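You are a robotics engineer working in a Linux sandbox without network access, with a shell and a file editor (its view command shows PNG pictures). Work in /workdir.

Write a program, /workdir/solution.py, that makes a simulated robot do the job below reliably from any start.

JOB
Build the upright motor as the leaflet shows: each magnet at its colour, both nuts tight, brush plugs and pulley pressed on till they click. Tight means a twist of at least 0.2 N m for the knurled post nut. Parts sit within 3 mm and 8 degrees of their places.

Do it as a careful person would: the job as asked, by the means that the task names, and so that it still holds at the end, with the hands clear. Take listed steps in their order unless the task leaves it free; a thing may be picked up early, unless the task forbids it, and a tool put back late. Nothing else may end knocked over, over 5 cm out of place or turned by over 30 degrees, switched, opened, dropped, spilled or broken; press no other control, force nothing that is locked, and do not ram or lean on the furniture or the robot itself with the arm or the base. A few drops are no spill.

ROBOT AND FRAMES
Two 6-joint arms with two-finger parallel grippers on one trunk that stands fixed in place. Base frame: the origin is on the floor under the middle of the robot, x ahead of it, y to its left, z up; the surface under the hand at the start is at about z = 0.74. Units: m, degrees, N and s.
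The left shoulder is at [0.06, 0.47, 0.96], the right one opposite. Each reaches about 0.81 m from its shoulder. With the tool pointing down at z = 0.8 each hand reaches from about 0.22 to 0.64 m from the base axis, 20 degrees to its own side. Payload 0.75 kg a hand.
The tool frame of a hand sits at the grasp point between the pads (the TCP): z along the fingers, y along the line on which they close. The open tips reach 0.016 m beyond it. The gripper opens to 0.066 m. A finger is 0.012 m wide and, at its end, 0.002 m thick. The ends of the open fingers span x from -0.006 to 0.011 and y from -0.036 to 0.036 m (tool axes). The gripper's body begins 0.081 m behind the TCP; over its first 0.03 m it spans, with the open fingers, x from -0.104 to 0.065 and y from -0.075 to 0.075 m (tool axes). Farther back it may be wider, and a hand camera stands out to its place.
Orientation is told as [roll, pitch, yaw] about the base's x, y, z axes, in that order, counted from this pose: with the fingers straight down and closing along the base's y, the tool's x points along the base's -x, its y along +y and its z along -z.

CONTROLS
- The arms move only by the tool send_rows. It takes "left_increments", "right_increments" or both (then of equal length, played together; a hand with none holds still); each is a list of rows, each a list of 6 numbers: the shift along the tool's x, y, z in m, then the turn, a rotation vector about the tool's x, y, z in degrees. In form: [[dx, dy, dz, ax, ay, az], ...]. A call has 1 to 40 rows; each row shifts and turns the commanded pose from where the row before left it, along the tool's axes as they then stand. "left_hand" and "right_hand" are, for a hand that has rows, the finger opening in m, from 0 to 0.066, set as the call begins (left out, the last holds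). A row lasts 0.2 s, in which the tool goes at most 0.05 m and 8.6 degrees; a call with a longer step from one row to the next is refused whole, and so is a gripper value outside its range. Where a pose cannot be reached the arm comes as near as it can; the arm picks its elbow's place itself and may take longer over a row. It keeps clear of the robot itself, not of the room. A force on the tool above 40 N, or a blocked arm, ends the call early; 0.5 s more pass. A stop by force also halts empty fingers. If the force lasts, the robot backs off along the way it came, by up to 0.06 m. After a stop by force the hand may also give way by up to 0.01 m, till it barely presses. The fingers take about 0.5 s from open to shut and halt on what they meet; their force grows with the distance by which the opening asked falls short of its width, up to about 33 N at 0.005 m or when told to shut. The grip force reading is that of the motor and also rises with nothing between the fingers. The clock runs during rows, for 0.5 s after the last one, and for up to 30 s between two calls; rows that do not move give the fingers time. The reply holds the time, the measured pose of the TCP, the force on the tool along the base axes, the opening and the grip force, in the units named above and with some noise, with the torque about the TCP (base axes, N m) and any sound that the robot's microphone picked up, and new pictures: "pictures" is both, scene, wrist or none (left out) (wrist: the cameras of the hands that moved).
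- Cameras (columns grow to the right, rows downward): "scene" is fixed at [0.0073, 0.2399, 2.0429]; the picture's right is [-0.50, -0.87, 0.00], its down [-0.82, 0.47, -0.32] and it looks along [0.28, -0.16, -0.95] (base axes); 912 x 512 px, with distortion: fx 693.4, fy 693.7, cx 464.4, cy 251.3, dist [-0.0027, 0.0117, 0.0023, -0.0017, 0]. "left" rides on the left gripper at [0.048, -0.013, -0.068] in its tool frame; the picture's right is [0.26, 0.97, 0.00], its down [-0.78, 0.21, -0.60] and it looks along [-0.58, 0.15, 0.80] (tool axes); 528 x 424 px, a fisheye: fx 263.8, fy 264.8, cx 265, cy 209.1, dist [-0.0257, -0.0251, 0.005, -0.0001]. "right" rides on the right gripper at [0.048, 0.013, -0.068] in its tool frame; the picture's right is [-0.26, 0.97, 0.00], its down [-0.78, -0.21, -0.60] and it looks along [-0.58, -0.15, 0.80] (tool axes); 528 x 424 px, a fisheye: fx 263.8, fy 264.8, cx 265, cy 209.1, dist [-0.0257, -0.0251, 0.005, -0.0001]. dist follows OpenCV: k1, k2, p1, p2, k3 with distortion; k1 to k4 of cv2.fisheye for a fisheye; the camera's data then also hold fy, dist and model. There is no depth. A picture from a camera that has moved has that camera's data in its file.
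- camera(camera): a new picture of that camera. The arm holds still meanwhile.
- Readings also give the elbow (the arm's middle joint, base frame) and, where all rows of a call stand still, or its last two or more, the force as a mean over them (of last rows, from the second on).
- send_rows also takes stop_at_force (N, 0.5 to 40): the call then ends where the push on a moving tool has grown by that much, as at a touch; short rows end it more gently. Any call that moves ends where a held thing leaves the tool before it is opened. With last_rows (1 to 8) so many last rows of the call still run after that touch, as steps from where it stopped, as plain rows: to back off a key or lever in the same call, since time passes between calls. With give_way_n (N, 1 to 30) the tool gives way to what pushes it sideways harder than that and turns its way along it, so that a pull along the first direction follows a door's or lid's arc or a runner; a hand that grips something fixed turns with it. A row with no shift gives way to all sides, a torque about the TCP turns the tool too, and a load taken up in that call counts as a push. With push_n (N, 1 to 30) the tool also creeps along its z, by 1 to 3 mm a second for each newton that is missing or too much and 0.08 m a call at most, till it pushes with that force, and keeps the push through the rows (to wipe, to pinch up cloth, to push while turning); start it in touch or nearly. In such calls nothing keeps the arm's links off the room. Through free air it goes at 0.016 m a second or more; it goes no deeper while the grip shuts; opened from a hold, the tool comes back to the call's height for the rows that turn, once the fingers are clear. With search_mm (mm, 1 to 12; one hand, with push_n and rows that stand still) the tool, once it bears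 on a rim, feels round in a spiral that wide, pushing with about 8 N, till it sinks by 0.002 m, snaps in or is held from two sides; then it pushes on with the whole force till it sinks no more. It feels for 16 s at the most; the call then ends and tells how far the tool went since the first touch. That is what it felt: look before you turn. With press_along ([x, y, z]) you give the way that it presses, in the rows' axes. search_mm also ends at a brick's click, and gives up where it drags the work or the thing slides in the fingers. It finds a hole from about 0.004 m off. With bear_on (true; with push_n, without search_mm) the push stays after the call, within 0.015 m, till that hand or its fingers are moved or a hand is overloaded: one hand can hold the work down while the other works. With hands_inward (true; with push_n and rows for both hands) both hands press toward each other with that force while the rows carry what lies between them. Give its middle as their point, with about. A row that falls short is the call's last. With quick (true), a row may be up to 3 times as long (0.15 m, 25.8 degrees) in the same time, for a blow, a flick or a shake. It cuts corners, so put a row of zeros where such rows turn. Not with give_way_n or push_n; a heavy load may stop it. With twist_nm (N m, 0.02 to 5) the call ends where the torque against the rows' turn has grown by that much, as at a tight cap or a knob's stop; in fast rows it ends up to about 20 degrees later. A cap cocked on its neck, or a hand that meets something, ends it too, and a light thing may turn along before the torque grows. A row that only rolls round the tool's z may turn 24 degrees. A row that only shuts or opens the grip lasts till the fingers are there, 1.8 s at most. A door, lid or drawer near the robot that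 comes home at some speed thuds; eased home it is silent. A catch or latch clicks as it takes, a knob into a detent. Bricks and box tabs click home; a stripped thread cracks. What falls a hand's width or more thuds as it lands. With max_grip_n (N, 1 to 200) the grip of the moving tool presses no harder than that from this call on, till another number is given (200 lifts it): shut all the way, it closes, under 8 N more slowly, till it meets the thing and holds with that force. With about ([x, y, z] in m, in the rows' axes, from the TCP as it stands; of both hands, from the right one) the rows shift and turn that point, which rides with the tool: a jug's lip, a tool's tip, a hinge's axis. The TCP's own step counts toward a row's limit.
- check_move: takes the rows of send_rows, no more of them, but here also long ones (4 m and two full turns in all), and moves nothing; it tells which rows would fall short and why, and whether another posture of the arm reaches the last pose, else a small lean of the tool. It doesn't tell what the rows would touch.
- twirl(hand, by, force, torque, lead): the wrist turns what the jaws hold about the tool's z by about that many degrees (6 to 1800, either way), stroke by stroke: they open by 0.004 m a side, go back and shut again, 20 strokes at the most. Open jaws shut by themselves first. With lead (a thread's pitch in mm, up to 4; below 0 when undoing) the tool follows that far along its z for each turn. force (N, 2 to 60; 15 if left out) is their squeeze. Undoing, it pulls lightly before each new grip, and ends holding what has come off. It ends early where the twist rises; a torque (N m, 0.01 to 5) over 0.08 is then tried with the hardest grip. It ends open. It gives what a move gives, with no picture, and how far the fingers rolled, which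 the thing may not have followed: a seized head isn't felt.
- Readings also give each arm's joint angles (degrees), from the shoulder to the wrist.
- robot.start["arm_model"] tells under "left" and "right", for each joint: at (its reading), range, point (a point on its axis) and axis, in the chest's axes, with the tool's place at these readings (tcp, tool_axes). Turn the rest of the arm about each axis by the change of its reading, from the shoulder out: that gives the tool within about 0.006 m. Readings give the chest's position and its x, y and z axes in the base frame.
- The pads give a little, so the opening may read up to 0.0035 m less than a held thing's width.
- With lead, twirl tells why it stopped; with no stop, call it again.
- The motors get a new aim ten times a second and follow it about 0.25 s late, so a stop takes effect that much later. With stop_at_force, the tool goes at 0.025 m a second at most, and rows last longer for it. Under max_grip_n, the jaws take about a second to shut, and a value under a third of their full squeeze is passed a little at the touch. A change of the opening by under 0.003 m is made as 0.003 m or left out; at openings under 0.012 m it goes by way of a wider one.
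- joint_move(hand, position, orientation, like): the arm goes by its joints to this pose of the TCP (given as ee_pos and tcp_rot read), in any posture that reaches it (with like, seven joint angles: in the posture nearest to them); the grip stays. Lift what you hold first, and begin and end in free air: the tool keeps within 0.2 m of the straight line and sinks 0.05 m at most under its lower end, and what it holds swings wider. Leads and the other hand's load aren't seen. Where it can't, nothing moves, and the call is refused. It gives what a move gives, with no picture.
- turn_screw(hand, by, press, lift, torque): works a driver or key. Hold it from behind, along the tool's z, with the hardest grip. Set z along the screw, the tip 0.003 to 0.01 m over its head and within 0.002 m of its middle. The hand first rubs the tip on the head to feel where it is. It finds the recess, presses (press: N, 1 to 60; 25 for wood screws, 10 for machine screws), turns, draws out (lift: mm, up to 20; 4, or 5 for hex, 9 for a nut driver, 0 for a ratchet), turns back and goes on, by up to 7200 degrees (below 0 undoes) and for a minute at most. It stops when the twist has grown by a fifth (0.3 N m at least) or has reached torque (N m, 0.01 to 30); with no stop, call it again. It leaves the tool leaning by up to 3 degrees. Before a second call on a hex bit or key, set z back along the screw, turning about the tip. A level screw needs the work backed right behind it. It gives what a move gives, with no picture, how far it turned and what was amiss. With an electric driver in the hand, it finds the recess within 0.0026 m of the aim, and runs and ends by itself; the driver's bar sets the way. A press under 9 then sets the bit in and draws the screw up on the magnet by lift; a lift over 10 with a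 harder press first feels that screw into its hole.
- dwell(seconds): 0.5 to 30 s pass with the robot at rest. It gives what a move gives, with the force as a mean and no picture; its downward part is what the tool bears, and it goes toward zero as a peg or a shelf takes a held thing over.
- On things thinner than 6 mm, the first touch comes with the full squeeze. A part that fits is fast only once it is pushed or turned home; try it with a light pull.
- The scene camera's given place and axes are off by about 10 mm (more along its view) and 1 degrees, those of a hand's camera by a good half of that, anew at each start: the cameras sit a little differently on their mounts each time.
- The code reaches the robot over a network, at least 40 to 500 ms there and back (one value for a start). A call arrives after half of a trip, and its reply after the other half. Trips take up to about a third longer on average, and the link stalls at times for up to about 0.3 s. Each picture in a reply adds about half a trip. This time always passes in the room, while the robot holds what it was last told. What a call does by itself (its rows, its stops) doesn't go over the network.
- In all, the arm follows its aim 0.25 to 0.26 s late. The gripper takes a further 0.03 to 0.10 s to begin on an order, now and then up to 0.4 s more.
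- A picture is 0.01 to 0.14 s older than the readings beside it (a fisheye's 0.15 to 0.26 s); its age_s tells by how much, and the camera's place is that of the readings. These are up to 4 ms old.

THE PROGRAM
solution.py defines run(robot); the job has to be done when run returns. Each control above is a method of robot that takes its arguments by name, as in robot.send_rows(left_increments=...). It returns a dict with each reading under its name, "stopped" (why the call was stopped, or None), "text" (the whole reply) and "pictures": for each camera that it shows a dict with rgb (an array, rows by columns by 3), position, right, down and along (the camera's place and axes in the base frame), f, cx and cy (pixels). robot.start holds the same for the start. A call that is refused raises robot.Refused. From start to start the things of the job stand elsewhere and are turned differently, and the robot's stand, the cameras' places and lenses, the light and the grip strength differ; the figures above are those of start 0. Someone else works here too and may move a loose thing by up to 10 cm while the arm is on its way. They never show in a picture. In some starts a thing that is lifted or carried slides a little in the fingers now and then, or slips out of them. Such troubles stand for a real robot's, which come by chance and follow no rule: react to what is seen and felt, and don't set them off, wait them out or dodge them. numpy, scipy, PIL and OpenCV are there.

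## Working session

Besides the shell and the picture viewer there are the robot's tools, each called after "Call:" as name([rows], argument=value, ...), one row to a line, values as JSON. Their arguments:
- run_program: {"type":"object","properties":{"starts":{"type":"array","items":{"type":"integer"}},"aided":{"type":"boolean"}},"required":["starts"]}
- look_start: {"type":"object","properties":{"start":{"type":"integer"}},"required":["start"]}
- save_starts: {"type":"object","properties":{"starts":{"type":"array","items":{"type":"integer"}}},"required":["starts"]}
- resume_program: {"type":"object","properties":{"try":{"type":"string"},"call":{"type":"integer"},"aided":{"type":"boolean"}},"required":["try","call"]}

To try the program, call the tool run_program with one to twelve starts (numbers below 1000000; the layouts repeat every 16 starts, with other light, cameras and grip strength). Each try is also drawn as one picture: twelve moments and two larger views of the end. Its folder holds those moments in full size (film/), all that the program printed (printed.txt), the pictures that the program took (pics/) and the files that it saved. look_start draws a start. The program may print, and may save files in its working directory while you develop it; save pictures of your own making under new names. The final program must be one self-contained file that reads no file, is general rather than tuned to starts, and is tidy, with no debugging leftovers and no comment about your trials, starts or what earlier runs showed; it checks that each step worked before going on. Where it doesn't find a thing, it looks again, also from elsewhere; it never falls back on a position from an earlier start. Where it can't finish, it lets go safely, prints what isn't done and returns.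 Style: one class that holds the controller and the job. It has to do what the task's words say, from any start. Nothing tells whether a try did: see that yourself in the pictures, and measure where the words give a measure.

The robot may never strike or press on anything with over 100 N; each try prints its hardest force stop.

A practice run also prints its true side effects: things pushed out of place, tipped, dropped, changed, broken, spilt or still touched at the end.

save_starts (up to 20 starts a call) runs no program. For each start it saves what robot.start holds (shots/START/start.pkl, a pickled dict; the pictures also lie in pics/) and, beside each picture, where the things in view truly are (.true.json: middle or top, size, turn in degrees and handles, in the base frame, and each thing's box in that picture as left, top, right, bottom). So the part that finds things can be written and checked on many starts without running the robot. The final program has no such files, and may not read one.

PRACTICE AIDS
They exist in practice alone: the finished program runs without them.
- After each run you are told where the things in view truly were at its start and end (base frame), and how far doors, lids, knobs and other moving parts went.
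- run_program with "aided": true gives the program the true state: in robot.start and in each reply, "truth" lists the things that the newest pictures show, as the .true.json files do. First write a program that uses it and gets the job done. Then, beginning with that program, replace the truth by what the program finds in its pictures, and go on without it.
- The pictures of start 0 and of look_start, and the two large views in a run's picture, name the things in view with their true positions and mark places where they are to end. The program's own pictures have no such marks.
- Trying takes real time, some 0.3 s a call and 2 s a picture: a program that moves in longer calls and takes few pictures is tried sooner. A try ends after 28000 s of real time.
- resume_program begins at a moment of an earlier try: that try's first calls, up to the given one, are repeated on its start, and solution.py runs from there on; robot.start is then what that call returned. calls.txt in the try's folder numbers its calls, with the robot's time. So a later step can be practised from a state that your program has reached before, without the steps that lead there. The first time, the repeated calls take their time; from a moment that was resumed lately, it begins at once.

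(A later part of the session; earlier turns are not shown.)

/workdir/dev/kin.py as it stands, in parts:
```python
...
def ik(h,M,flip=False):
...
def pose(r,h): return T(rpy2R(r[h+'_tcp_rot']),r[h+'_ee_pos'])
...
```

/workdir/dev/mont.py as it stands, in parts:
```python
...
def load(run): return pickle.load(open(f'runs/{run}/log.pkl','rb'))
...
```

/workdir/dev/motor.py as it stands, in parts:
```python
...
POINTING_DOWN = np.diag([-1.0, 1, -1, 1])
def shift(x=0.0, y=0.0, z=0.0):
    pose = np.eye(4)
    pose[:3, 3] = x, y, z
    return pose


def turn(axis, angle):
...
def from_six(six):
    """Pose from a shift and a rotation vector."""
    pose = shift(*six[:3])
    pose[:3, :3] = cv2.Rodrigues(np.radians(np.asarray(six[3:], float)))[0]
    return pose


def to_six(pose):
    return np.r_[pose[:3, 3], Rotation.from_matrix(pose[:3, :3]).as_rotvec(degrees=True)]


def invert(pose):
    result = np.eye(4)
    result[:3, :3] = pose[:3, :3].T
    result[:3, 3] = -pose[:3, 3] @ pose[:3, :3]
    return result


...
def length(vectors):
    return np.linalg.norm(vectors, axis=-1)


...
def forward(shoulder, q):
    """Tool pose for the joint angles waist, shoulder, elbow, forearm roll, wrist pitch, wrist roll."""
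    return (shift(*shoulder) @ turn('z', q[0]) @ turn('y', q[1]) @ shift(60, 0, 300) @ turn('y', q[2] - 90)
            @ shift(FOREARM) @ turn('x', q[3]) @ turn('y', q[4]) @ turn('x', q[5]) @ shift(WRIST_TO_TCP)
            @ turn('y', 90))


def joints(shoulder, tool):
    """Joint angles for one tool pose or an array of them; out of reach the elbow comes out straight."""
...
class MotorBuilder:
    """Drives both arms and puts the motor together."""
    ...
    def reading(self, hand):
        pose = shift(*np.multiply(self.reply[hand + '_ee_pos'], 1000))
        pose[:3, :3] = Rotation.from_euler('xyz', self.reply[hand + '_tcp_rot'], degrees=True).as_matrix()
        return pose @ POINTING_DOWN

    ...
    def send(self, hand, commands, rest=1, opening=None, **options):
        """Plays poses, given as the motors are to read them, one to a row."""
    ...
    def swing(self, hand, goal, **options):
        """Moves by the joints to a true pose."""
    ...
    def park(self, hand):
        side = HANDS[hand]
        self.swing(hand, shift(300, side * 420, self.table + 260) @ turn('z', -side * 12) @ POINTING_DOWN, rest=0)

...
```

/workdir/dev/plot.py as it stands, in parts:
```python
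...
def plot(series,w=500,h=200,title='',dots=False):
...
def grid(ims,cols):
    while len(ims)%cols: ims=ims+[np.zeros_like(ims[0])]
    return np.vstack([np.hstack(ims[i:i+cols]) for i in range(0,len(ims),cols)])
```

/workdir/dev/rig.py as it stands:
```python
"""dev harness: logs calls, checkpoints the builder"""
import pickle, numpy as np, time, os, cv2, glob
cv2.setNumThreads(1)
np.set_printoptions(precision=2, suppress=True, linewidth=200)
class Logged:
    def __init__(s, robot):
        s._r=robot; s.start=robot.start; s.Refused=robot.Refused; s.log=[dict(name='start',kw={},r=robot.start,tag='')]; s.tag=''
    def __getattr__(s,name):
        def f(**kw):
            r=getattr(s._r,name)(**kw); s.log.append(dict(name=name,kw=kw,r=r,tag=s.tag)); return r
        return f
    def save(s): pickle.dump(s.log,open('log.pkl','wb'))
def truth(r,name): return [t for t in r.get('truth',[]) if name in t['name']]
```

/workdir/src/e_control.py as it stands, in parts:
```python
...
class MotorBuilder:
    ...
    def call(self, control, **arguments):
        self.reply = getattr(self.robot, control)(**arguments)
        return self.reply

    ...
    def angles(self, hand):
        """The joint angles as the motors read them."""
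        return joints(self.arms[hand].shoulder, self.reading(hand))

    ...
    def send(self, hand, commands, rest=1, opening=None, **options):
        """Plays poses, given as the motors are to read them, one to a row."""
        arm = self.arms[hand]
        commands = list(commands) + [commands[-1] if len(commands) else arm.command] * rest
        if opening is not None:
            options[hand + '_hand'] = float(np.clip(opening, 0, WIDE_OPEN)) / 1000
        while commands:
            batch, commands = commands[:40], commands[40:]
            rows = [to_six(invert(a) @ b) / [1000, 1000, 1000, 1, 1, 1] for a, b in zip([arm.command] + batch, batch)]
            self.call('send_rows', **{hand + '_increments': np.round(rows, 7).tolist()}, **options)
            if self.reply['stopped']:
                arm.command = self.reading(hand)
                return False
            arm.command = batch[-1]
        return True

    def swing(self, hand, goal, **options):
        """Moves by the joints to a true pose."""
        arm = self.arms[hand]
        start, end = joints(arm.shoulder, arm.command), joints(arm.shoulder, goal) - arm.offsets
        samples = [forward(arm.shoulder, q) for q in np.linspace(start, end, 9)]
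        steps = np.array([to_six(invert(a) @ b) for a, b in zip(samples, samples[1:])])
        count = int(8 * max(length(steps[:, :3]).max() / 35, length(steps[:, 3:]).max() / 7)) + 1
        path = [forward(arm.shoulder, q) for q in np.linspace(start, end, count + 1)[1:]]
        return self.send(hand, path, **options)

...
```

```bash
cd /workdir && cat > /tmp/a.py <<'E'
from mont import *; from plot import *
np.set_printoptions(precision=1,suppress=True,linewidth=200)
L=load('008_start0'); h='left'
S=[l for l in L if l['tag'] in ('plain3','plain4')]
for l in S[:30]+S[44:60]:
    r=l['r']; a=np.array(r['left_joint angles'])[[0,1,3,4,5,6]]*[-1,1,1,-1,1,-1]; c=np.degrees(ik(h,l['cmd'][h])); M=pose(r,h)
    print(a,(a-c),(M[:3,3]-l['cmd'][h][:3,3])*1e3,r['left_wrist_force'],r['left_torque'])
E
./py /tmp/a.py
```

```text
[-40.3  42.3  59.4  -0.   78.5 -10.4] [ 0.2  0.2 -0.5 -0.1  0.5  0.1] [1.1 1.2 0.9] [-3.6, 2.9, 0.5] [-0.01, 0.1, 0.07]
[-40.3  42.3  59.4  -0.   78.5 -10.4] [ 0.2  0.2 -0.5 -0.2  0.5  0.1] [1.  1.  0.9] [-7.1, 5.5, -0.7] [-0.05, 0.03, 0.03]
[-40.3  42.3  59.4  -0.   78.5 -10.4] [ 0.2  0.2 -0.5 -0.3  0.5  0.1] [0.7 0.6 0.9] [-6.8, 5.4, -0.5] [-0.1, 0.01, 0.08]
[-40.3  42.4  59.3  -0.   78.5 -10.4] [ 0.2  0.3 -0.6 -0.4  0.5  0.1] [0.6 0.3 1. ] [-6.8, 4.6, -0.7] [-0.05, 0.03, 0.05]
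[-40.3  42.4  59.3  -0.   78.6 -10.4] [ 0.2  0.3 -0.6 -0.5  0.6  0.1] [0.3 0.1 1. ] [-2.5, 1.8, -0.1] [0.03, 0.03, 0.05]
[-40.3  42.4  59.3  -0.   78.6 -10.4] [ 0.2  0.3 -0.6 -0.6  0.6  0.1] [ 0.2 -0.2  0.9] [-1.9, 1.0, 0.5] [-0.02, 0.06, 0.12]
[-40.3  42.4  59.3   0.7  78.6 -10.4] [ 0.2  0.3 -0.6 -0.   0.6  0.1] [1.3 1.3 0.8] [-2.3, 2.6, 0.9] [0.05, 0.02, -0.02]
[-40.3  42.4  59.3   0.7  78.5 -10.4] [ 0.2  0.3 -0.6 -0.1  0.5  0.1] [1.2 0.6 0.8] [-2.8, 1.7, 0.1] [0.04, 0.01, 0.02]
[-40.3  42.4  59.3   0.9  78.5 -10.4] [ 0.2  0.3 -0.6 -0.   0.5  0.1] [1.4 0.9 0.8] [-2.7, 3.1, 0.3] [-0.04, -0.03, -0.06]
[-40.3  42.4  59.2   0.9  78.6 -10.4] [ 0.2  0.3 -0.7 -0.1  0.6  0.1] [1.2 0.6 1.1] [-7.8, 7.7, -0.4] [-0.09, 0.01, -0.09]
[-40.3  42.4  59.1   0.9  78.5 -10.4] [ 0.2  0.3 -0.8 -0.2  0.5  0.1] [1.4 0.1 1.4] [-1.9, 1.7, 0.7] [0.02, 0.08, -0.07]
[-40.3  42.5  59.1   1.1  78.3 -10.4] [ 0.2  0.4 -0.8 -0.1  0.3  0.1] [ 1.8 -0.2  1.2] [1.8, -3.2, 0.9] [0.03, 0.08, -0.07]
[-40.3  42.5  59.2   1.1  78.3 -10.4] [ 0.2  0.4 -0.7 -0.2  0.3  0.1] [ 1.5 -0.4  1.1] [-0.4, 0.1, 0.5] [-0.08, 0.04, -0.03]
[-40.3  42.5  59.2   1.1  78.3 -10.4] [ 0.2  0.4 -0.7 -0.3  0.3  0.1] [ 1.3 -0.6  0.9] [1.2, -0.5, 0.5] [-0.05, 0.02, -0.07]
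[-40.3  42.5  59.2   1.1  78.3 -10.4] [ 0.2  0.4 -0.7 -0.4  0.3  0.1] [ 1.1 -0.9  0.8] [1.5, -1.6, 0.6] [0.01, 0.04, 0.0]
[-40.3  42.5  59.2   1.1  78.3 -10.4] [ 0.2  0.4 -0.7 -0.3  0.3  0.1] [ 1.2 -0.5  0.7] [-3.7, 2.3, 0.4] [-0.07, -0.04, 0.02]
[-40.3  42.5  59.2   1.1  78.3 -10.4] [ 0.2  0.4 -0.7 -0.2  0.3  0.1] [ 1.4 -0.3  0.7] [-4.0, 3.6, -0.4] [-0.07, 0.01, 0.0]
[-40.3  42.5  59.2   1.1  78.3 -10.4] [ 0.2  0.4 -0.7 -0.1  0.3  0.1] [ 1.7 -0.1  0.7] [-3.2, 3.0, -0.4] [-0.05, -0.04, -0.01]
[-40.3  42.5  59.2   1.1  78.3 -10.4] [ 0.2  0.4 -0.7 -0.   0.3  0.1] [1.9 0.3 0.7] [-3.8, 2.8, -0.6] [-0.09, -0.04, -0.07]
[-40.3  42.5  59.1   1.1  78.3 -10.4] [ 0.2  0.4 -0.8  0.1  0.3  0.1] [2.1 0.4 0.7] [-3.5, 2.9, 0.3] [-0.07, -0.05, -0.06]
[-40.3  42.5  59.1   1.1  78.3 -10.4] [ 0.2  0.4 -0.8  0.2  0.3  0.1] [2.4 0.6 0.7] [-3.6, 4.1, -0.3] [-0.06, -0.03, 0.0]
[-40.3  42.5  59.1   1.   78.5 -10.4] [ 0.2  0.4 -0.8  0.2  0.5  0.1] [1.8 0.7 0.6] [0.0, 0.1, 0.5] [0.09, 0.02, 0.01]
[-40.4  42.5  59.1   1.   78.5 -10.4] [ 0.1  0.4 -0.8  0.3  0.5  0.1] [2.1 0.9 0.6] [-4.1, 3.9, -0.9] [0.02, -0.04, -0.04]
[-40.4  42.5  59.1   0.9  78.5 -10.4] [ 0.1  0.4 -0.8  0.3  0.5  0.1] [2.4 1.  0.6] [-3.6, 4.0, -0.2] [0.01, -0.05, -0.05]
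[-40.4  42.5  59.1   0.9  78.5 -10.4] [ 0.1  0.4 -0.8  0.4  0.5  0.1] [2.6 1.2 0.6] [-3.2, 4.5, 0.1] [0.03, 0.04, -0.06]
[-40.4  42.6  59.2   0.4  78.2 -10.4] [ 0.1  0.5 -0.7 -0.   0.2  0.1] [ 2.1 -0.1 -0.2] [-0.8, 0.8, 0.6] [0.0, -0.07, -0.01]
[-40.4  42.6  59.2   0.4  78.3 -10.4] [ 0.1  0.5 -0.7  0.1  0.3  0.1] [ 2.1  0.1 -0.3] [-2.0, 2.1, -0.3] [0.01, -0.11, -0.02]
[-40.4  42.6  59.2   0.4  78.3 -10.4] [ 0.1  0.5 -0.7  0.2  0.3  0.1] [ 2.4  0.4 -0.3] [-0.9, 2.1, 0.8] [0.02, -0.07, -0.02]
[-40.4  42.6  59.2   0.4  78.3 -10.4] [ 0.1  0.5 -0.7  0.3  0.3  0.1] [ 2.6  0.5 -0.4] [-1.2, 1.4, -0.4] [0.02, -0.05, -0.02]
[-40.4  42.6  59.2   0.4  78.3 -10.4] [ 0.1  0.5 -0.7  0.4  0.3  0.1] [ 2.6  0.9 -0.4] [-1.5, 1.8, 0.5] [-0.05, -0.11, -0.06]
[-40.4  42.8  58.9  -0.   79.8 -10.2] [ 0.1  0.7 -1.  -0.   0.3  0.3] [ 2.1 -0.7 -1.2] [2.2, -1.3, 0.5] [0.04, 0.11, -0.02]
[-40.4  42.8  59.   -0.   79.8 -10.2] [ 0.1  0.7 -0.9 -0.   0.4  0.3] [ 1.7 -0.4 -1.3] [-0.4, 0.2, -1.0] [-0.1, -0.01, 0.0]
[-40.4  42.8  58.9  -0.   79.8 -10.3] [ 0.1  0.7 -1.  -0.   0.5  0.2] [ 1.5 -0.1 -1.3] [-0.4, 1.4, 0.0] [-0.04, -0.03, 0.01]
[-40.4  42.8  58.9  -0.   79.8 -10.3] [ 0.1  0.7 -1.  -0.   0.6  0.2] [ 1.3  0.1 -1.1] [-0.8, 0.9, 0.0] [-0.08, 0.01, -0.02]
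[-40.4  42.8  58.9  -0.   79.8 -10.3] [ 0.1  0.7 -1.  -0.   0.7  0.2] [ 1.   0.2 -1.1] [-1.1, 0.8, -0.4] [-0.03, -0.02, -0.04]
[-40.4  42.8  58.9  -0.   79.4 -10.3] [ 0.1  0.7 -1.  -0.   0.4  0.2] [ 1.9 -0.7 -1.4] [3.3, -2.4, -0.2] [0.07, 0.03, 0.0]
[-40.4  42.8  58.9  -0.   79.4 -10.3] [ 0.1  0.7 -1.  -0.   0.5  0.2] [ 1.6 -0.4 -1.4] [-1.0, 1.0, 0.0] [0.06, -0.04, -0.02]
[-40.4  42.8  58.9  -0.   79.4 -10.3] [ 0.1  0.7 -1.  -0.   0.6  0.2] [ 1.3 -0.2 -1.4] [0.0, 1.9, 0.6] [0.04, -0.07, -0.03]
[-40.4  42.8  58.9  -0.   79.4 -10.3] [ 0.1  0.7 -1.  -0.   0.7  0.2] [ 1.1  0.  -1.4] [-0.2, 1.0, -0.5] [0.03, -0.08, -0.03]
[-40.4  42.8  58.9  -0.   79.4 -10.3] [ 0.1  0.7 -1.  -0.   0.8  0.2] [ 0.8  0.1 -1.4] [-0.5, 0.0, -1.0] [0.01, -0.04, -0.03]
[-40.4  42.8  59.3  -0.   78.6 -10.3] [ 0.1  0.7 -0.6 -0.   0.1  0.2] [ 1.2 -0.4 -3. ] [4.6, -3.8, -0.1] [0.06, -0.01, 0.0]
[-40.4  42.8  59.3  -0.   78.6 -10.3] [ 0.1  0.7 -0.6 -0.   0.2  0.2] [ 0.9 -0.1 -3.1] [3.4, -3.6, 0.8] [0.07, -0.05, -0.02]
[-40.4  42.8  59.3  -0.   78.6 -10.3] [ 0.1  0.7 -0.6 -0.   0.3  0.2] [ 0.5  0.1 -3.1] [3.4, -2.5, 0.0] [0.05, -0.04, 0.04]
[-40.4  42.8  59.3  -0.   78.8 -10.3] [ 0.1  0.7 -0.6 -0.   0.6  0.2] [-0.3  0.7 -3.2] [-1.2, 1.2, -1.0] [0.04, -0.01, -0.02]
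[-40.4  42.8  59.3  -0.   78.6 -10.3] [ 0.1  0.7 -0.6 -0.   0.5  0.2] [ 0.3  0.6 -3.1] [-2.2, 2.2, -0.8] [0.01, -0.06, 0.02]
[-40.4  42.8  59.3  -0.   78.6 -10.3] [ 0.1  0.7 -0.6 -0.   0.6  0.2] [ 0.   0.8 -3. ] [-3.8, 3.1, -1.5] [0.0, -0.09, 0.0]
```

```bash
cd /workdir && cat > solution.py <<'E'
import sys; sys.path.insert(0,'/workdir/dev')
from rig import *
from motor import *
def run(robot):
    R=Logged(robot); b=MotorBuilder(R); rng=np.random.default_rng(0); h='left'; a=b.arms[h]; out={}
    b.park('right')
    G0=shift(440,50,900)@turn('z',-70)@turn('y',-15)@POINTING_DOWN
    def viaq(M,dq): return forward(a.shoulder,joints(a.shoulder,M)+dq)
    def paths(name,M):
        if name=='plain': return [M]
        if name=='up': return [shift(0,0,10)@M,shift(0,0,10)@M,shift(0,0,6)@M,shift(0,0,3)@M,M]
        if name=='side': return [viaq(shift(0,0,10*k)@M,np.array([1,0,0,1,1,1])*k) for k in (1,1,.75,.5,.25,0)]
        if name=='sideslow': return [viaq(shift(0,0,10*k)@M,np.array([1,0,0,1,1,1])*k) for k in (1,1,.8,.6,.45,.3,.2,.15,.1,.05,0)]
        if name=='roll': return [M@turn('z',3),M]
        if name=='dither': return [viaq(M,np.array([.5,-.7,.7,.6,.6,.6])*k) for k in (1,1,-.9,-.9,.8,.8,-.7,-.7,.6,.6,-.5,-.5,.35,.35,-.2,-.2,0)]
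        if name=='wrist': return [viaq(M,np.array([0,0,0,1,1,0])*k) for k in (1,.5,0)]
    try:
        for name in ('plain','up','side','sideslow','roll','dither','wrist'):
            out[name]=[]
            for t in range(5):
                G=shift(*rng.normal(0,15,3))@G0
                b.swing(h,shift(0,0,30)@G); b.swing(h,G); C=G; E=[]
                for i in range(10):
                    b.send(h,paths(name,C),rest=1); e=G[:3,3]-b.reading(h)[:3,3]; E.append(e); 
                    C=shift(*(e*(1 if i==0 else .5)))@C
                out[name].append(E)
            E=np.array(out[name]); print(name,'rms lat by iter',np.sqrt((E[...,:2]**2).sum(-1).mean(0)),'z',np.sqrt((E[:,2:,2]**2).mean()).round(2),'P<.4',(length(E[:,2:,:2])<.4).mean())
    finally: R.save(); pickle.dump(out,open('out.pkl','wb'))
E
```

```text
(no output)
```

Call:
run_program(starts=[0], aided=true)

```text
start 0: the program ran to its end; ended at 864 s after 421 calls; force stops 0; side effects: none; picture: runs/011_start0/film.png
truly, at the start (base frame, m): steel yoke ring middle [0.431, 0.235, 0.756], turned 164.0 degrees; red magnet middle [0.285, 0.132, 0.759], turned 174.0 degrees; blue magnet middle [0.29, 0.217, 0.759], turned -110.0 degrees; copper armature middle [0.4, -0.154, 0.789], turned 65.0 degrees; white thrust collar middle [0.383, -0.1, 0.744], turned -161.0 degrees; brown bearing bridge middle [0.582, 0.254, 0.744], turned -86.0 degrees; knurled post nut middle [0.24, -0.024, 0.746], turned -50.0 degrees; knurled post nut middle [0.289, -0.122, 0.746], turned 43.0 degrees; black brush plug middle [0.552, 0.074, 0.746], turned 16.0 degrees; black brush plug middle [0.405, -0.055, 0.746], turned 123.0 degrees; yellow drive pulley middle [0.454, -0.106,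 0.746], turned -49.0 degrees; motor foot middle [0.4, 0.06, 0.786], turned -90.0 degrees; blue mailer right inner wall middle [0.377, 0.386, 0.741], turned to 0.0 degrees (shut 90.0, open 0.0); drilled parts block middle [0.535, -0.04, 0.751], turned -90.0 degrees; blue mailer right wall top middle [0.377, 0.42, 0.741], turned to 0.0 degrees (shut 90.0, open 0.0); blue mailer right outer wall middle [0.377, 0.455, 0.741], turned to 0.0 degrees (shut 90.0, open 0.0)
truly, at the end (base frame, m): steel yoke ring middle [0.431, 0.235, 0.756], turned 164.0 degrees; red magnet middle [0.285, 0.132, 0.759], turned 174.0 degrees; blue magnet middle [0.29, 0.217, 0.759], turned -110.0 degrees; copper armature middle [0.4, -0.154, 0.789], turned 65.0 degrees; white thrust collar middle [0.383, -0.1, 0.744], turned -161.0 degrees; brown bearing bridge middle [0.582, 0.254, 0.744], turned -86.0 degrees; knurled post nut middle [0.24, -0.024, 0.746], turned -50.0 degrees; knurled post nut middle [0.289, -0.122, 0.746], turned 43.0 degrees; black brush plug middle [0.552, 0.074, 0.746], turned 16.0 degrees; black brush plug middle [0.405, -0.055, 0.746], turned 123.0 degrees; yellow drive pulley middle [0.454, -0.106, 0.746], turned -49.0 degrees; motor foot middle [0.4, 0.06, 0.786], turned -90.0 degrees; drilled parts block middle [0.535, -0.04, 0.751], turned -90.0 degrees; leaflet middle [0.753, 0.083, 0.873], turned -84.0 degrees; yellow panel plug middle [0.54, -0.502, 0.746], turned -90.0 degrees; blue mailer right inner wall middle [0.377, 0.386, 0.741], turned to 0.0 degrees (shut 90.0, open 0.0)
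truly, parts that move: blue mailer right inner wall turns from 90 (shut) to 0 (open) degrees: 0 at the start, 0 to 0 on the way, 0 at the end; blue mailer right wall top turns from 90 (shut) to 0 (open) degrees: 0 at the start, 0 to 0 on the way, 0 at the end; blue mailer right outer wall turns from 90 (shut) to 0 (open) degrees: 0 at the start, 0 to 0 on the way, 0 at the end
plain rms lat by iter [4.54 2.09 1.8  2.59 1.81 2.23 1.5  1.64 1.71 1.44] z 3.15 P<.4 0.025
up rms lat by iter [2.93 1.07 1.25 1.19 0.88 0.93 0.73 1.22 1.07 0.79] z 1.86 P<.4 0.175
side rms lat by iter [4.28 1.61 1.24 1.46 1.3  1.57 0.87 1.35 1.27 0.95] z 2.25 P<.4 0.05
sideslow rms lat by iter [5.45 1.34 1.28 1.6  1.3  1.28 0.69 0.88 1.07 1.01] z 2.04 P<.4 0.125
roll rms lat by iter [6.81 2.1  2.54 2.39 1.59 1.51 1.2  0.89 1.6  0.71] z 3.35 P<.4 0.125
dither rms lat by iter [4.66 2.29 1.29 1.57 1.87 1.42 1.51 1.85 1.19 1.27] z 2.02 P<.4 0.05
wrist rms lat by iter [4.67 1.96 2.67 2.32 1.42 1.45 1.91 1.38 1.62 1.58] z 2.97 P<.4 0.05
```

```bash
cd /workdir && cat > /tmp/a.py <<'E'
from rig import *; from motor import *; from plot import *
L=pickle.load(open('runs/011_start0/log.pkl','rb'))
class R: start=L[0]['r']
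b=MotorBuilder(R); h='left'; a=b.arms[h]; C=a.command; D=[]
for l in L[1:]:
    rows=l['kw'].get('left_increments')
    if not rows: continue
    for r in rows: C=C@from_six(np.multiply(r,[1e3]*3+[1]*3))
    b.reply=l['r']; D.append(np.r_[b.angles(h)-joints(a.shoulder,C),b.reading(h)[:3,3]-C[:3,3],l['r']['time_s'],l['r']['left_mean force'] if 'left_mean force' in l['r'] else l['r']['left_wrist_force']])
D=np.array(D).reshape(7,5,12,-1)
np.save('/tmp/D.npy',D)
for n,d in zip(('plain','up','side','sideslow','roll','dither','wrist'),D):
    x=d[:,3:].reshape(-1,d.shape[-1]); print(n,'mean',x[:,:9].mean(0),'sd',x[:,:9].std(0))
x=D[3][:,3:].reshape(-1,13); print(np.corrcoef(x[:,:6].T))
X=D.reshape(-1,13)
cv2.imwrite('v/a.png',grid([plot([X[:,j]],1800,170,f'q{j}') for j in range(6)],1))
E
./py /tmp/a.py
```

```text
plain mean [ 0.23  0.3  -0.39  0.11  0.44  0.22  1.89  1.66 -0.98] sd [0.17 0.51 0.43 0.1  0.13 0.18 2.02 1.24 4.55]
up mean [ 0.03  0.43 -0.65  0.18  0.27 -0.14  1.73 -0.59 -0.72] sd [0.15 0.17 0.27 0.06 0.19 0.18 1.09 1.23 2.48]
side mean [ 0.33  0.21 -0.33  0.29  0.17  0.3   3.55  2.39 -0.31] sd [0.11 0.15 0.3  0.13 0.24 0.16 0.81 0.99 2.37]
sideslow mean [ 0.45  0.46 -0.99  0.17  0.64  0.61  4.86  1.9   0.69] sd [0.08 0.39 0.82 0.2  0.68 0.18 1.54 0.74 3.01]
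roll mean [ 0.48  1.79 -2.6   0.28  1.89  0.65  6.36  0.99 -3.87] sd [0.09 0.43 0.59 0.09 0.36 0.15 1.03 1.27 2.73]
dither mean [ 0.12  1.34 -2.08  0.4   1.41  0.04  3.94 -0.99 -2.12] sd [0.11 0.27 0.46 0.12 0.36 0.17 0.9  1.07 1.97]
wrist mean [ 0.31  0.97 -1.22  0.62  1.01  0.14  4.43  2.28 -3.29] sd [0.12 0.37 0.39 0.13 0.25 0.16 1.21 1.57 3.1 ]
[[ 1.    0.4  -0.59  0.08  0.57  0.12]
 [ 0.4   1.   -0.72  0.61  0.63 -0.52]
 [-0.59 -0.72  1.   -0.68 -0.95  0.34]
 [ 0.08  0.61 -0.68  1.    0.64 -0.56]
 [ 0.57  0.63 -0.95  0.64  1.   -0.24]
 [ 0.12 -0.52  0.34 -0.56 -0.24  1.  ]]
```

View /workdir/v/a.png

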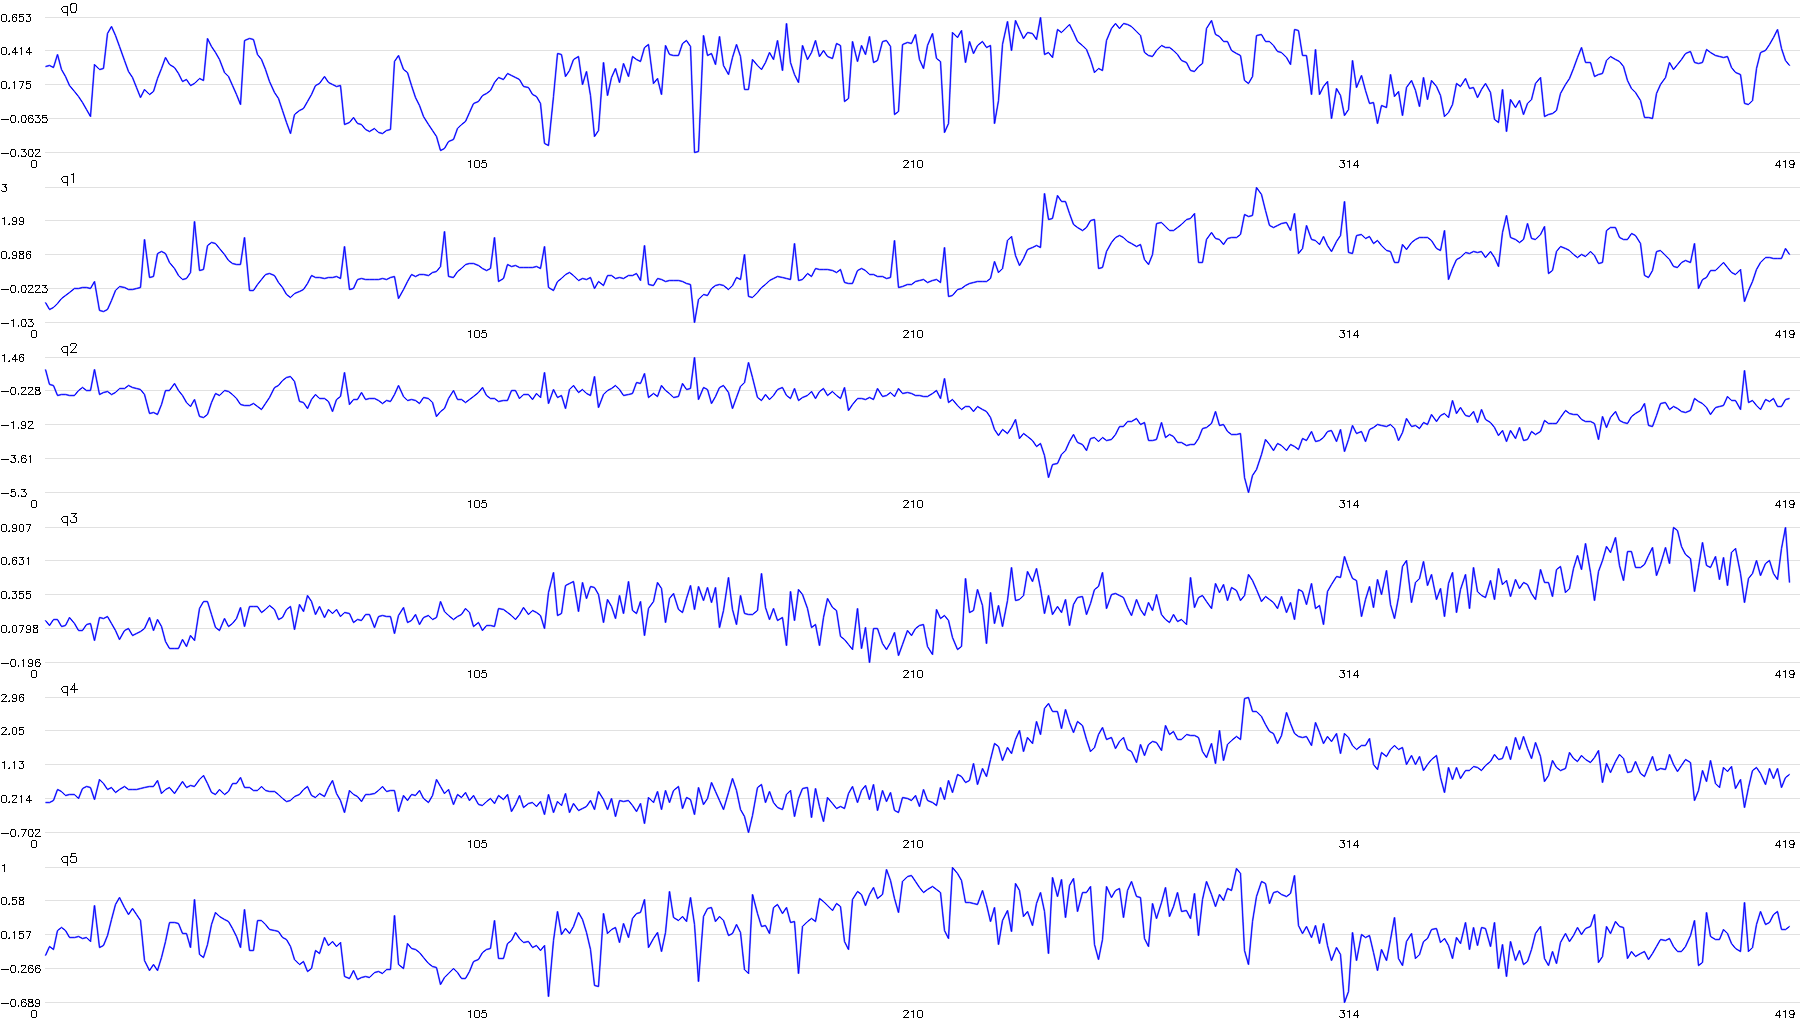

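```bash
cd /workdir && cat > solution.py <<'E'
import sys; sys.path.insert(0,'/workdir/dev')
from rig import *
from motor import *
def run(robot):
    R=Logged(robot); b=MotorBuilder(R); h='left'; a=b.arms[h]; out={}
    b.park('right')
    G=shift(400,130,890)@turn('z',-45)@turn('y',-10)@POINTING_DOWN
    rad=np.array([.707,-.707,0]); tan=np.array([.707,.707,0]); up=np.array([0,0,1.])
    def path(d,n): return [shift(*(d*10*k))@G for k in [1,1]+list(np.linspace(1,0,n+1)[1:])]
    T={'zero':([G],{}),'up1':(path(up,1),{}),'up8':(path(up,8),{}),'up30':(path(up,30),{}),'rad1':(path(rad,1),{}),'rad10':(path(rad,10),{}),'tan1':(path(tan,1),{}),'tan10':(path(tan,10),{}),
       'upstop':(path(up,1),dict(stop_at_force=30)),'upgive':(path(up,8),dict(give_way_n=30)),'zero2':([G],{})}
    b.swing(h,G)
    try:
        for name,(p,kw) in T.items():
            E=[]
            for i in range(20):
                b.send(h,p,rest=2,**kw); e=b.reading(h)[:3,3]-G[:3,3]; E.append([e@rad,e@tan,e@up,*(b.angles(h)-joints(a.shoulder,G)),*np.array(b.reply.get('left_mean force',[0,0,0]))@np.array([rad,tan,up]).T])
            out[name]=E=np.array(E); print(name,E[2:,:3].mean(0),E[2:,:3].std(0),np.diff(E[2:,:3],axis=0).std(0))
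    finally: R.save(); pickle.dump(out,open('out.pkl','wb'))
E
```

```text
(no output)
```

Call:
run_program(starts=[0], aided=true)

```text
start 0: the program ran to its end; ended at 621 s after 222 calls; force stops 0; side effects: none; picture: runs/012_start0/film.png
truly, at the start (base frame, m): steel yoke ring middle [0.431, 0.235, 0.756], turned 164.0 degrees; red magnet middle [0.285, 0.132, 0.759], turned 174.0 degrees; blue magnet middle [0.29, 0.217, 0.759], turned -110.0 degrees; copper armature middle [0.4, -0.154, 0.789], turned 65.0 degrees; white thrust collar middle [0.383, -0.1, 0.744], turned -161.0 degrees; brown bearing bridge middle [0.582, 0.254, 0.744], turned -86.0 degrees; knurled post nut middle [0.24, -0.024, 0.746], turned -50.0 degrees; knurled post nut middle [0.289, -0.122, 0.746], turned 43.0 degrees; black brush plug middle [0.552, 0.074, 0.746], turned 16.0 degrees; black brush plug middle [0.405, -0.055, 0.746], turned 123.0 degrees; yellow drive pulley middle [0.454, -0.106, 0.746], turned -49.0 degrees; motor foot middle [0.4, 0.06, 0.786], turned -90.0 degrees; blue mailer right inner wall middle [0.377, 0.386, 0.741], turned to 0.0 degrees (shut 90.0, open 0.0); drilled parts block middle [0.535, -0.04, 0.751], turned -90.0 degrees; blue mailer right wall top middle [0.377, 0.42, 0.741], turned to 0.0 degrees (shut 90.0, open 0.0); blue mailer right outer wall middle [0.377, 0.455, 0.741], turned to 0.0 degrees (shut 90.0, open 0.0)
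truly, at the end (base frame, m): steel yoke ring middle [0.431, 0.235, 0.756], turned 164.0 degrees; red magnet middle [0.285, 0.132, 0.759], turned 174.0 degrees; blue magnet middle [0.29, 0.217, 0.759], turned -110.0 degrees; copper armature middle [0.4, -0.154, 0.789], turned 65.0 degrees; white thrust collar middle [0.383, -0.1, 0.744], turned -161.0 degrees; brown bearing bridge middle [0.582, 0.254, 0.744], turned -86.0 degrees; knurled post nut middle [0.24, -0.024, 0.746], turned -50.0 degrees; knurled post nut middle [0.289, -0.122, 0.746], turned 43.0 degrees; black brush plug middle [0.552, 0.074, 0.746], turned 16.0 degrees; black brush plug middle [0.405, -0.055, 0.746], turned 123.0 degrees; yellow drive pulley middle [0.454, -0.106, 0.746], turned -49.0 degrees; motor foot middle [0.4, 0.06, 0.786], turned -90.0 degrees; blue mailer right inner wall middle [0.377, 0.386, 0.741], turned to 0.0 degrees (shut 90.0, open 0.0); drilled parts block middle [0.535, -0.04, 0.751], turned -90.0 degrees; blue mailer right wall top middle [0.377, 0.42, 0.741], turned to 0.0 degrees (shut 90.0, open 0.0); blue mailer right outer wall middle [0.377, 0.455, 0.741], turned to 0.0 degrees (shut 90.0, open 0.0)
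truly, parts that move: blue mailer right inner wall turns from 90 (shut) to 0 (open) degrees: 0 at the start, 0 to 0 on the way, 0 at the end; blue mailer right wall top turns from 90 (shut) to 0 (open) degrees: 0 at the start, 0 to 0 on the way, 0 at the end; blue mailer right outer wall turns from 90 (shut) to 0 (open) degrees: 0 at the start, 0 to 0 on the way, 0 at the end
zero [2.8  2.16 1.35] [0.46 0.28 0.78] [0.09 0.1  0.08]
up1 [1.72 0.47 1.02] [0.54 0.45 0.66] [0.63 0.16 0.53]
up8 [2.3  0.31 4.18] [0.52 0.13 1.47] [0.58 0.1  0.66]
up30 [-12.93   0.02  10.48] [7.28 0.12 3.28] [0.64 0.18 1.63]
rad1 [-25.41  -0.14  10.94] [0.84 0.07 0.82] [0.98 0.11 1.01]
rad10 [-28.13  -0.16  13.84] [1.46 0.16 1.72] [0.71 0.2  0.49]
tan1 [-31.52   1.45  17.84] [0.54 0.69 0.25] [0.32 0.78 0.21]
tan10 [-31.64   2.39  19.9 ] [0.17 0.52 0.54] [0.25 0.79 0.16]
upstop [-30.71   1.4   23.23] [0.8  0.31 0.84] [0.72 0.09 0.78]
upgive [-29.29  -0.3   26.44] [0.4  0.32 0.84] [0.27 0.06 0.22]
zero2 [-29.95  -0.78  26.04] [0.33 0.06 0.57] [0.05 0.06 0.06]
```

```bash
cd /workdir && cat > /tmp/a.py <<'E'
from rig import *; from plot import *
o=pickle.load(open('runs/012_start0/out.pkl','rb')); X=np.vstack(list(o.values()))
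cv2.imwrite('v/a.png',grid([plot([X[:,j] for j in js],1500,230,t) for js,t in (((0,1,2),'rad tan up'),((3,6,8),'q0 q3 q5'),((4,5,7),'q1 q2 q4'),((9,10,11),'F rad tan up'))],1))
E
./py /tmp/a.py
```

```text
(no output)
```

View /workdir/v/a.png

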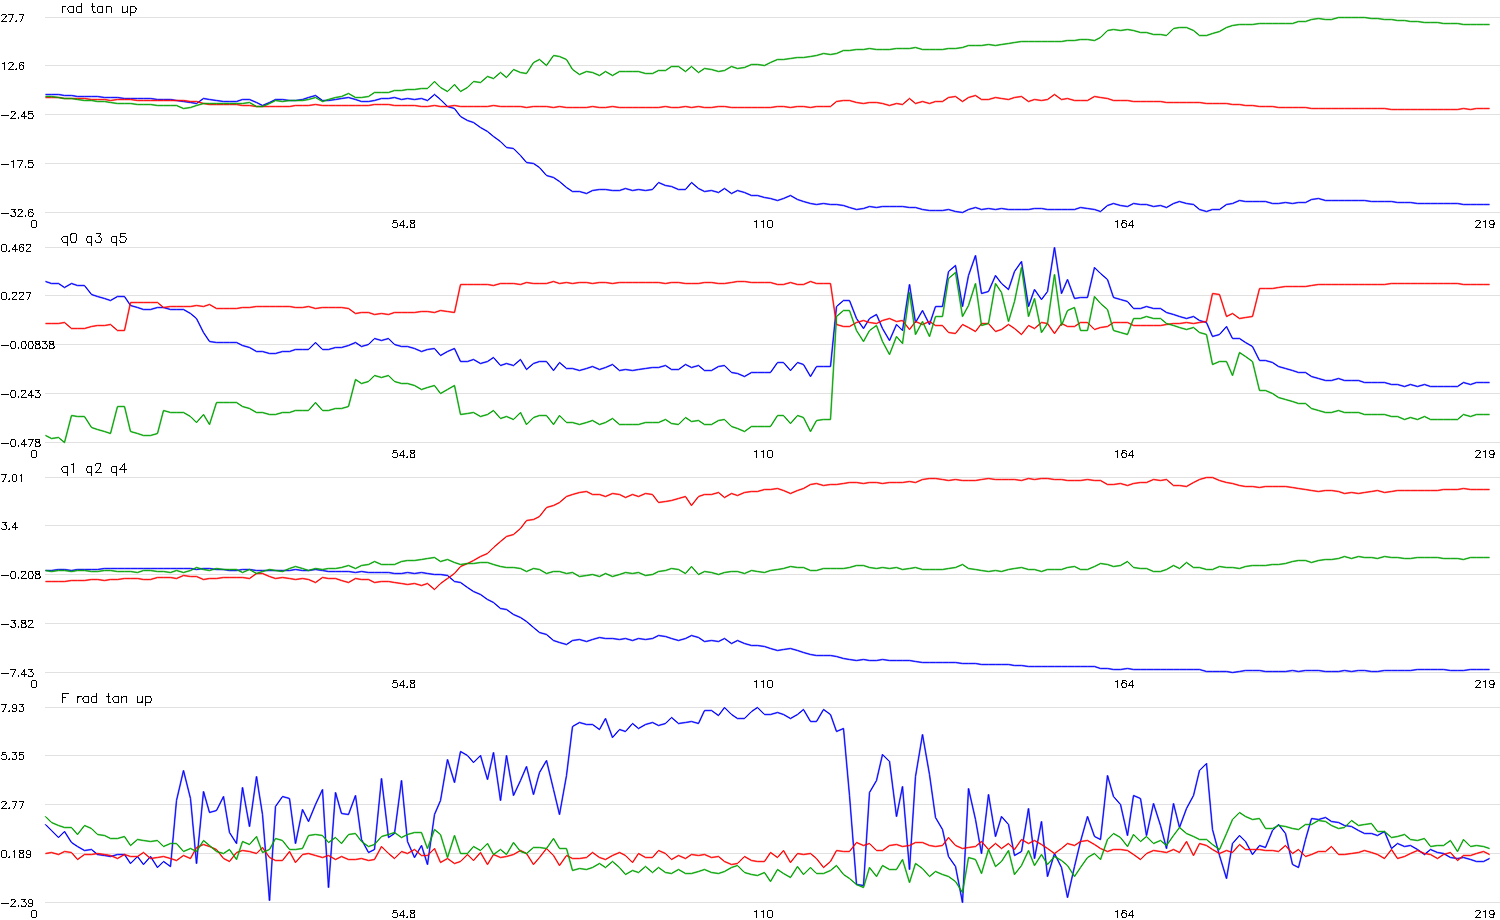

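```bash
cd /workdir && python3 - <<'E'
p='src/e_control.py'; s=open(p).read()
a=s.index("        while commands:"); b=s.index("    def swing(")
s=s[:a]+'''        for first in range(0, len(commands), 40):
            rows, reached = [], arm.command
            for command in commands[first:first + 40]:
                step = to_six(invert(reached) @ command)
                step = np.r_[step[:3].round(1), step[3:].round(2)]
                reached = reached @ from_six(step)
                rows.append((step / [1000, 1000, 1000, 1, 1, 1]).tolist())
            self.call('send_rows', **{hand + '_increments': rows}, **options)
            if self.reply['stopped']:
                arm.command = self.reading(hand)
                return False
            arm.command = reached
        return True

'''+s[b:]
s=s.replace("""        commands = list(commands) + [commands[-1] if len(commands) else arm.command] * rest
""","""        commands = list(commands) + [commands[-1] if len(commands) else arm.command] * rest
""")
open(p,'w').write(s)
E
./build
cat > solution.py <<'E'
import sys; sys.path.insert(0,'/workdir/dev')
from rig import *
from motor import *
def run(robot):
    R=Logged(robot); b=MotorBuilder(R); h='left'; a=b.arms[h]; out={}
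    b.park('right')
    G=shift(400,130,890)@turn('z',-45)@turn('y',-10)@POINTING_DOWN
    b.swing(h,G); q=joints(a.shoulder,G); e=np.eye(6)
    try:
        for mode,kw in (('plain',{}),('give',dict(give_way_n=30))):
          for j,n,st in ((3,10,.1),(4,10,.1),(0,10,.1),(1,12,.2),(2,12,.2)):
            E=[]
            for k in list(range(1,n+1))+list(range(n-1,-1,-1))+list(range(1,n//2))+[0]:
                b.send(h,[forward(a.shoulder,q+e[j]*k*st)],rest=0,**kw); E.append(np.r_[k*st,b.angles(h)-q,np.linalg.solve(np.eye(3),b.reading(h)[:3,3]-G[:3,3]),b.reply['time_s']])
            out[mode,j]=np.array(E)
    finally: R.save(); pickle.dump(out,open('out.pkl','wb'))
E
```

```text
(no output)
```

Call:
run_program(starts=[0], aided=true)

```text
start 0: the program ran to its end; ended at 256 s after 272 calls; force stops 0; side effects: none; picture: runs/013_start0/film.png
truly, at the start (base frame, m): steel yoke ring middle [0.431, 0.235, 0.756], turned 164.0 degrees; red magnet middle [0.285, 0.132, 0.759], turned 174.0 degrees; blue magnet middle [0.29, 0.217, 0.759], turned -110.0 degrees; copper armature middle [0.4, -0.154, 0.789], turned 65.0 degrees; white thrust collar middle [0.383, -0.1, 0.744], turned -161.0 degrees; brown bearing bridge middle [0.582, 0.254, 0.744], turned -86.0 degrees; knurled post nut middle [0.24, -0.024, 0.746], turned -50.0 degrees; knurled post nut middle [0.289, -0.122, 0.746], turned 43.0 degrees; black brush plug middle [0.552, 0.074, 0.746], turned 16.0 degrees; black brush plug middle [0.405, -0.055, 0.746], turned 123.0 degrees; yellow drive pulley middle [0.454, -0.106, 0.746], turned -49.0 degrees; motor foot middle [0.4, 0.06, 0.786], turned -90.0 degrees; blue mailer right inner wall middle [0.377, 0.386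, 0.741], turned to 0.0 degrees (shut 90.0, open 0.0); drilled parts block middle [0.535, -0.04, 0.751], turned -90.0 degrees; blue mailer right wall top middle [0.377, 0.42, 0.741], turned to 0.0 degrees (shut 90.0, open 0.0); blue mailer right outer wall middle [0.377, 0.455, 0.741], turned to 0.0 degrees (shut 90.0, open 0.0)
truly, at the end (base frame, m): steel yoke ring middle [0.431, 0.235, 0.756], turned 164.0 degrees; red magnet middle [0.285, 0.132, 0.759], turned 174.0 degrees; blue magnet middle [0.29, 0.217, 0.759], turned -110.0 degrees; copper armature middle [0.4, -0.154, 0.789], turned 65.0 degrees; white thrust collar middle [0.383, -0.1, 0.744], turned -161.0 degrees; brown bearing bridge middle [0.582, 0.254, 0.744], turned -86.0 degrees; knurled post nut middle [0.24, -0.024, 0.746], turned -50.0 degrees; knurled post nut middle [0.289, -0.122, 0.746], turned 43.0 degrees; black brush plug middle [0.552, 0.074, 0.746], turned 16.0 degrees; black brush plug middle [0.405, -0.055, 0.746], turned 123.0 degrees; yellow drive pulley middle [0.454, -0.106, 0.746], turned -49.0 degrees; motor foot middle [0.4, 0.06, 0.786], turned -90.0 degrees; drilled parts block middle [0.535, -0.04, 0.751], turned -90.0 degrees; blue mailer right inner wall middle [0.377, 0.386, 0.741], turned to 0.0 degrees (shut 90.0, open 0.0); blue mailer right wall top middle [0.377, 0.42, 0.741], turned to 0.0 degrees (shut 90.0, open 0.0); blue mailer right outer wall middle [0.377, 0.455, 0.741], turned to 0.0 degrees (shut 90.0, open 0.0)
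truly, parts that move: blue mailer right inner wall turns from 90 (shut) to 0 (open) degrees: 0 at the start, 0 to 0 on the way, 0 at the end; blue mailer right wall top turns from 90 (shut) to 0 (open) degrees: 0 at the start, 0 to 0 on the way, 0 at the end; blue mailer right outer wall turns from 90 (shut) to 0 (open) degrees: 0 at the start, 0 to 0 on the way, 0 at the end
```

```bash
cd /workdir && cat > /tmp/a.py <<'E'
from rig import *; from plot import *
o=pickle.load(open('runs/013_start0/out.pkl','rb')); ims=[]
for m in ('plain','give'):
    ims+=[plot([o[m,j][:,0],o[m,j][:,1+j]],360,230,f'{m} q{j}') for j in (3,4,0,1,2)]
    ims+=[plot([o[m,j][:,7:9]@[.707,-.707],o[m,j][:,7:9]@[.707,.707],o[m,j][:,9]],360,230,f'rad tan up') for j in (3,4,0,1,2)]
    print(np.diff(o[m,3][:,-1]).mean())
cv2.imwrite('v/a.png',grid(ims,5))
E
./py /tmp/a.py
```

```text
0.9250000000000002
0.9249999999999995
```

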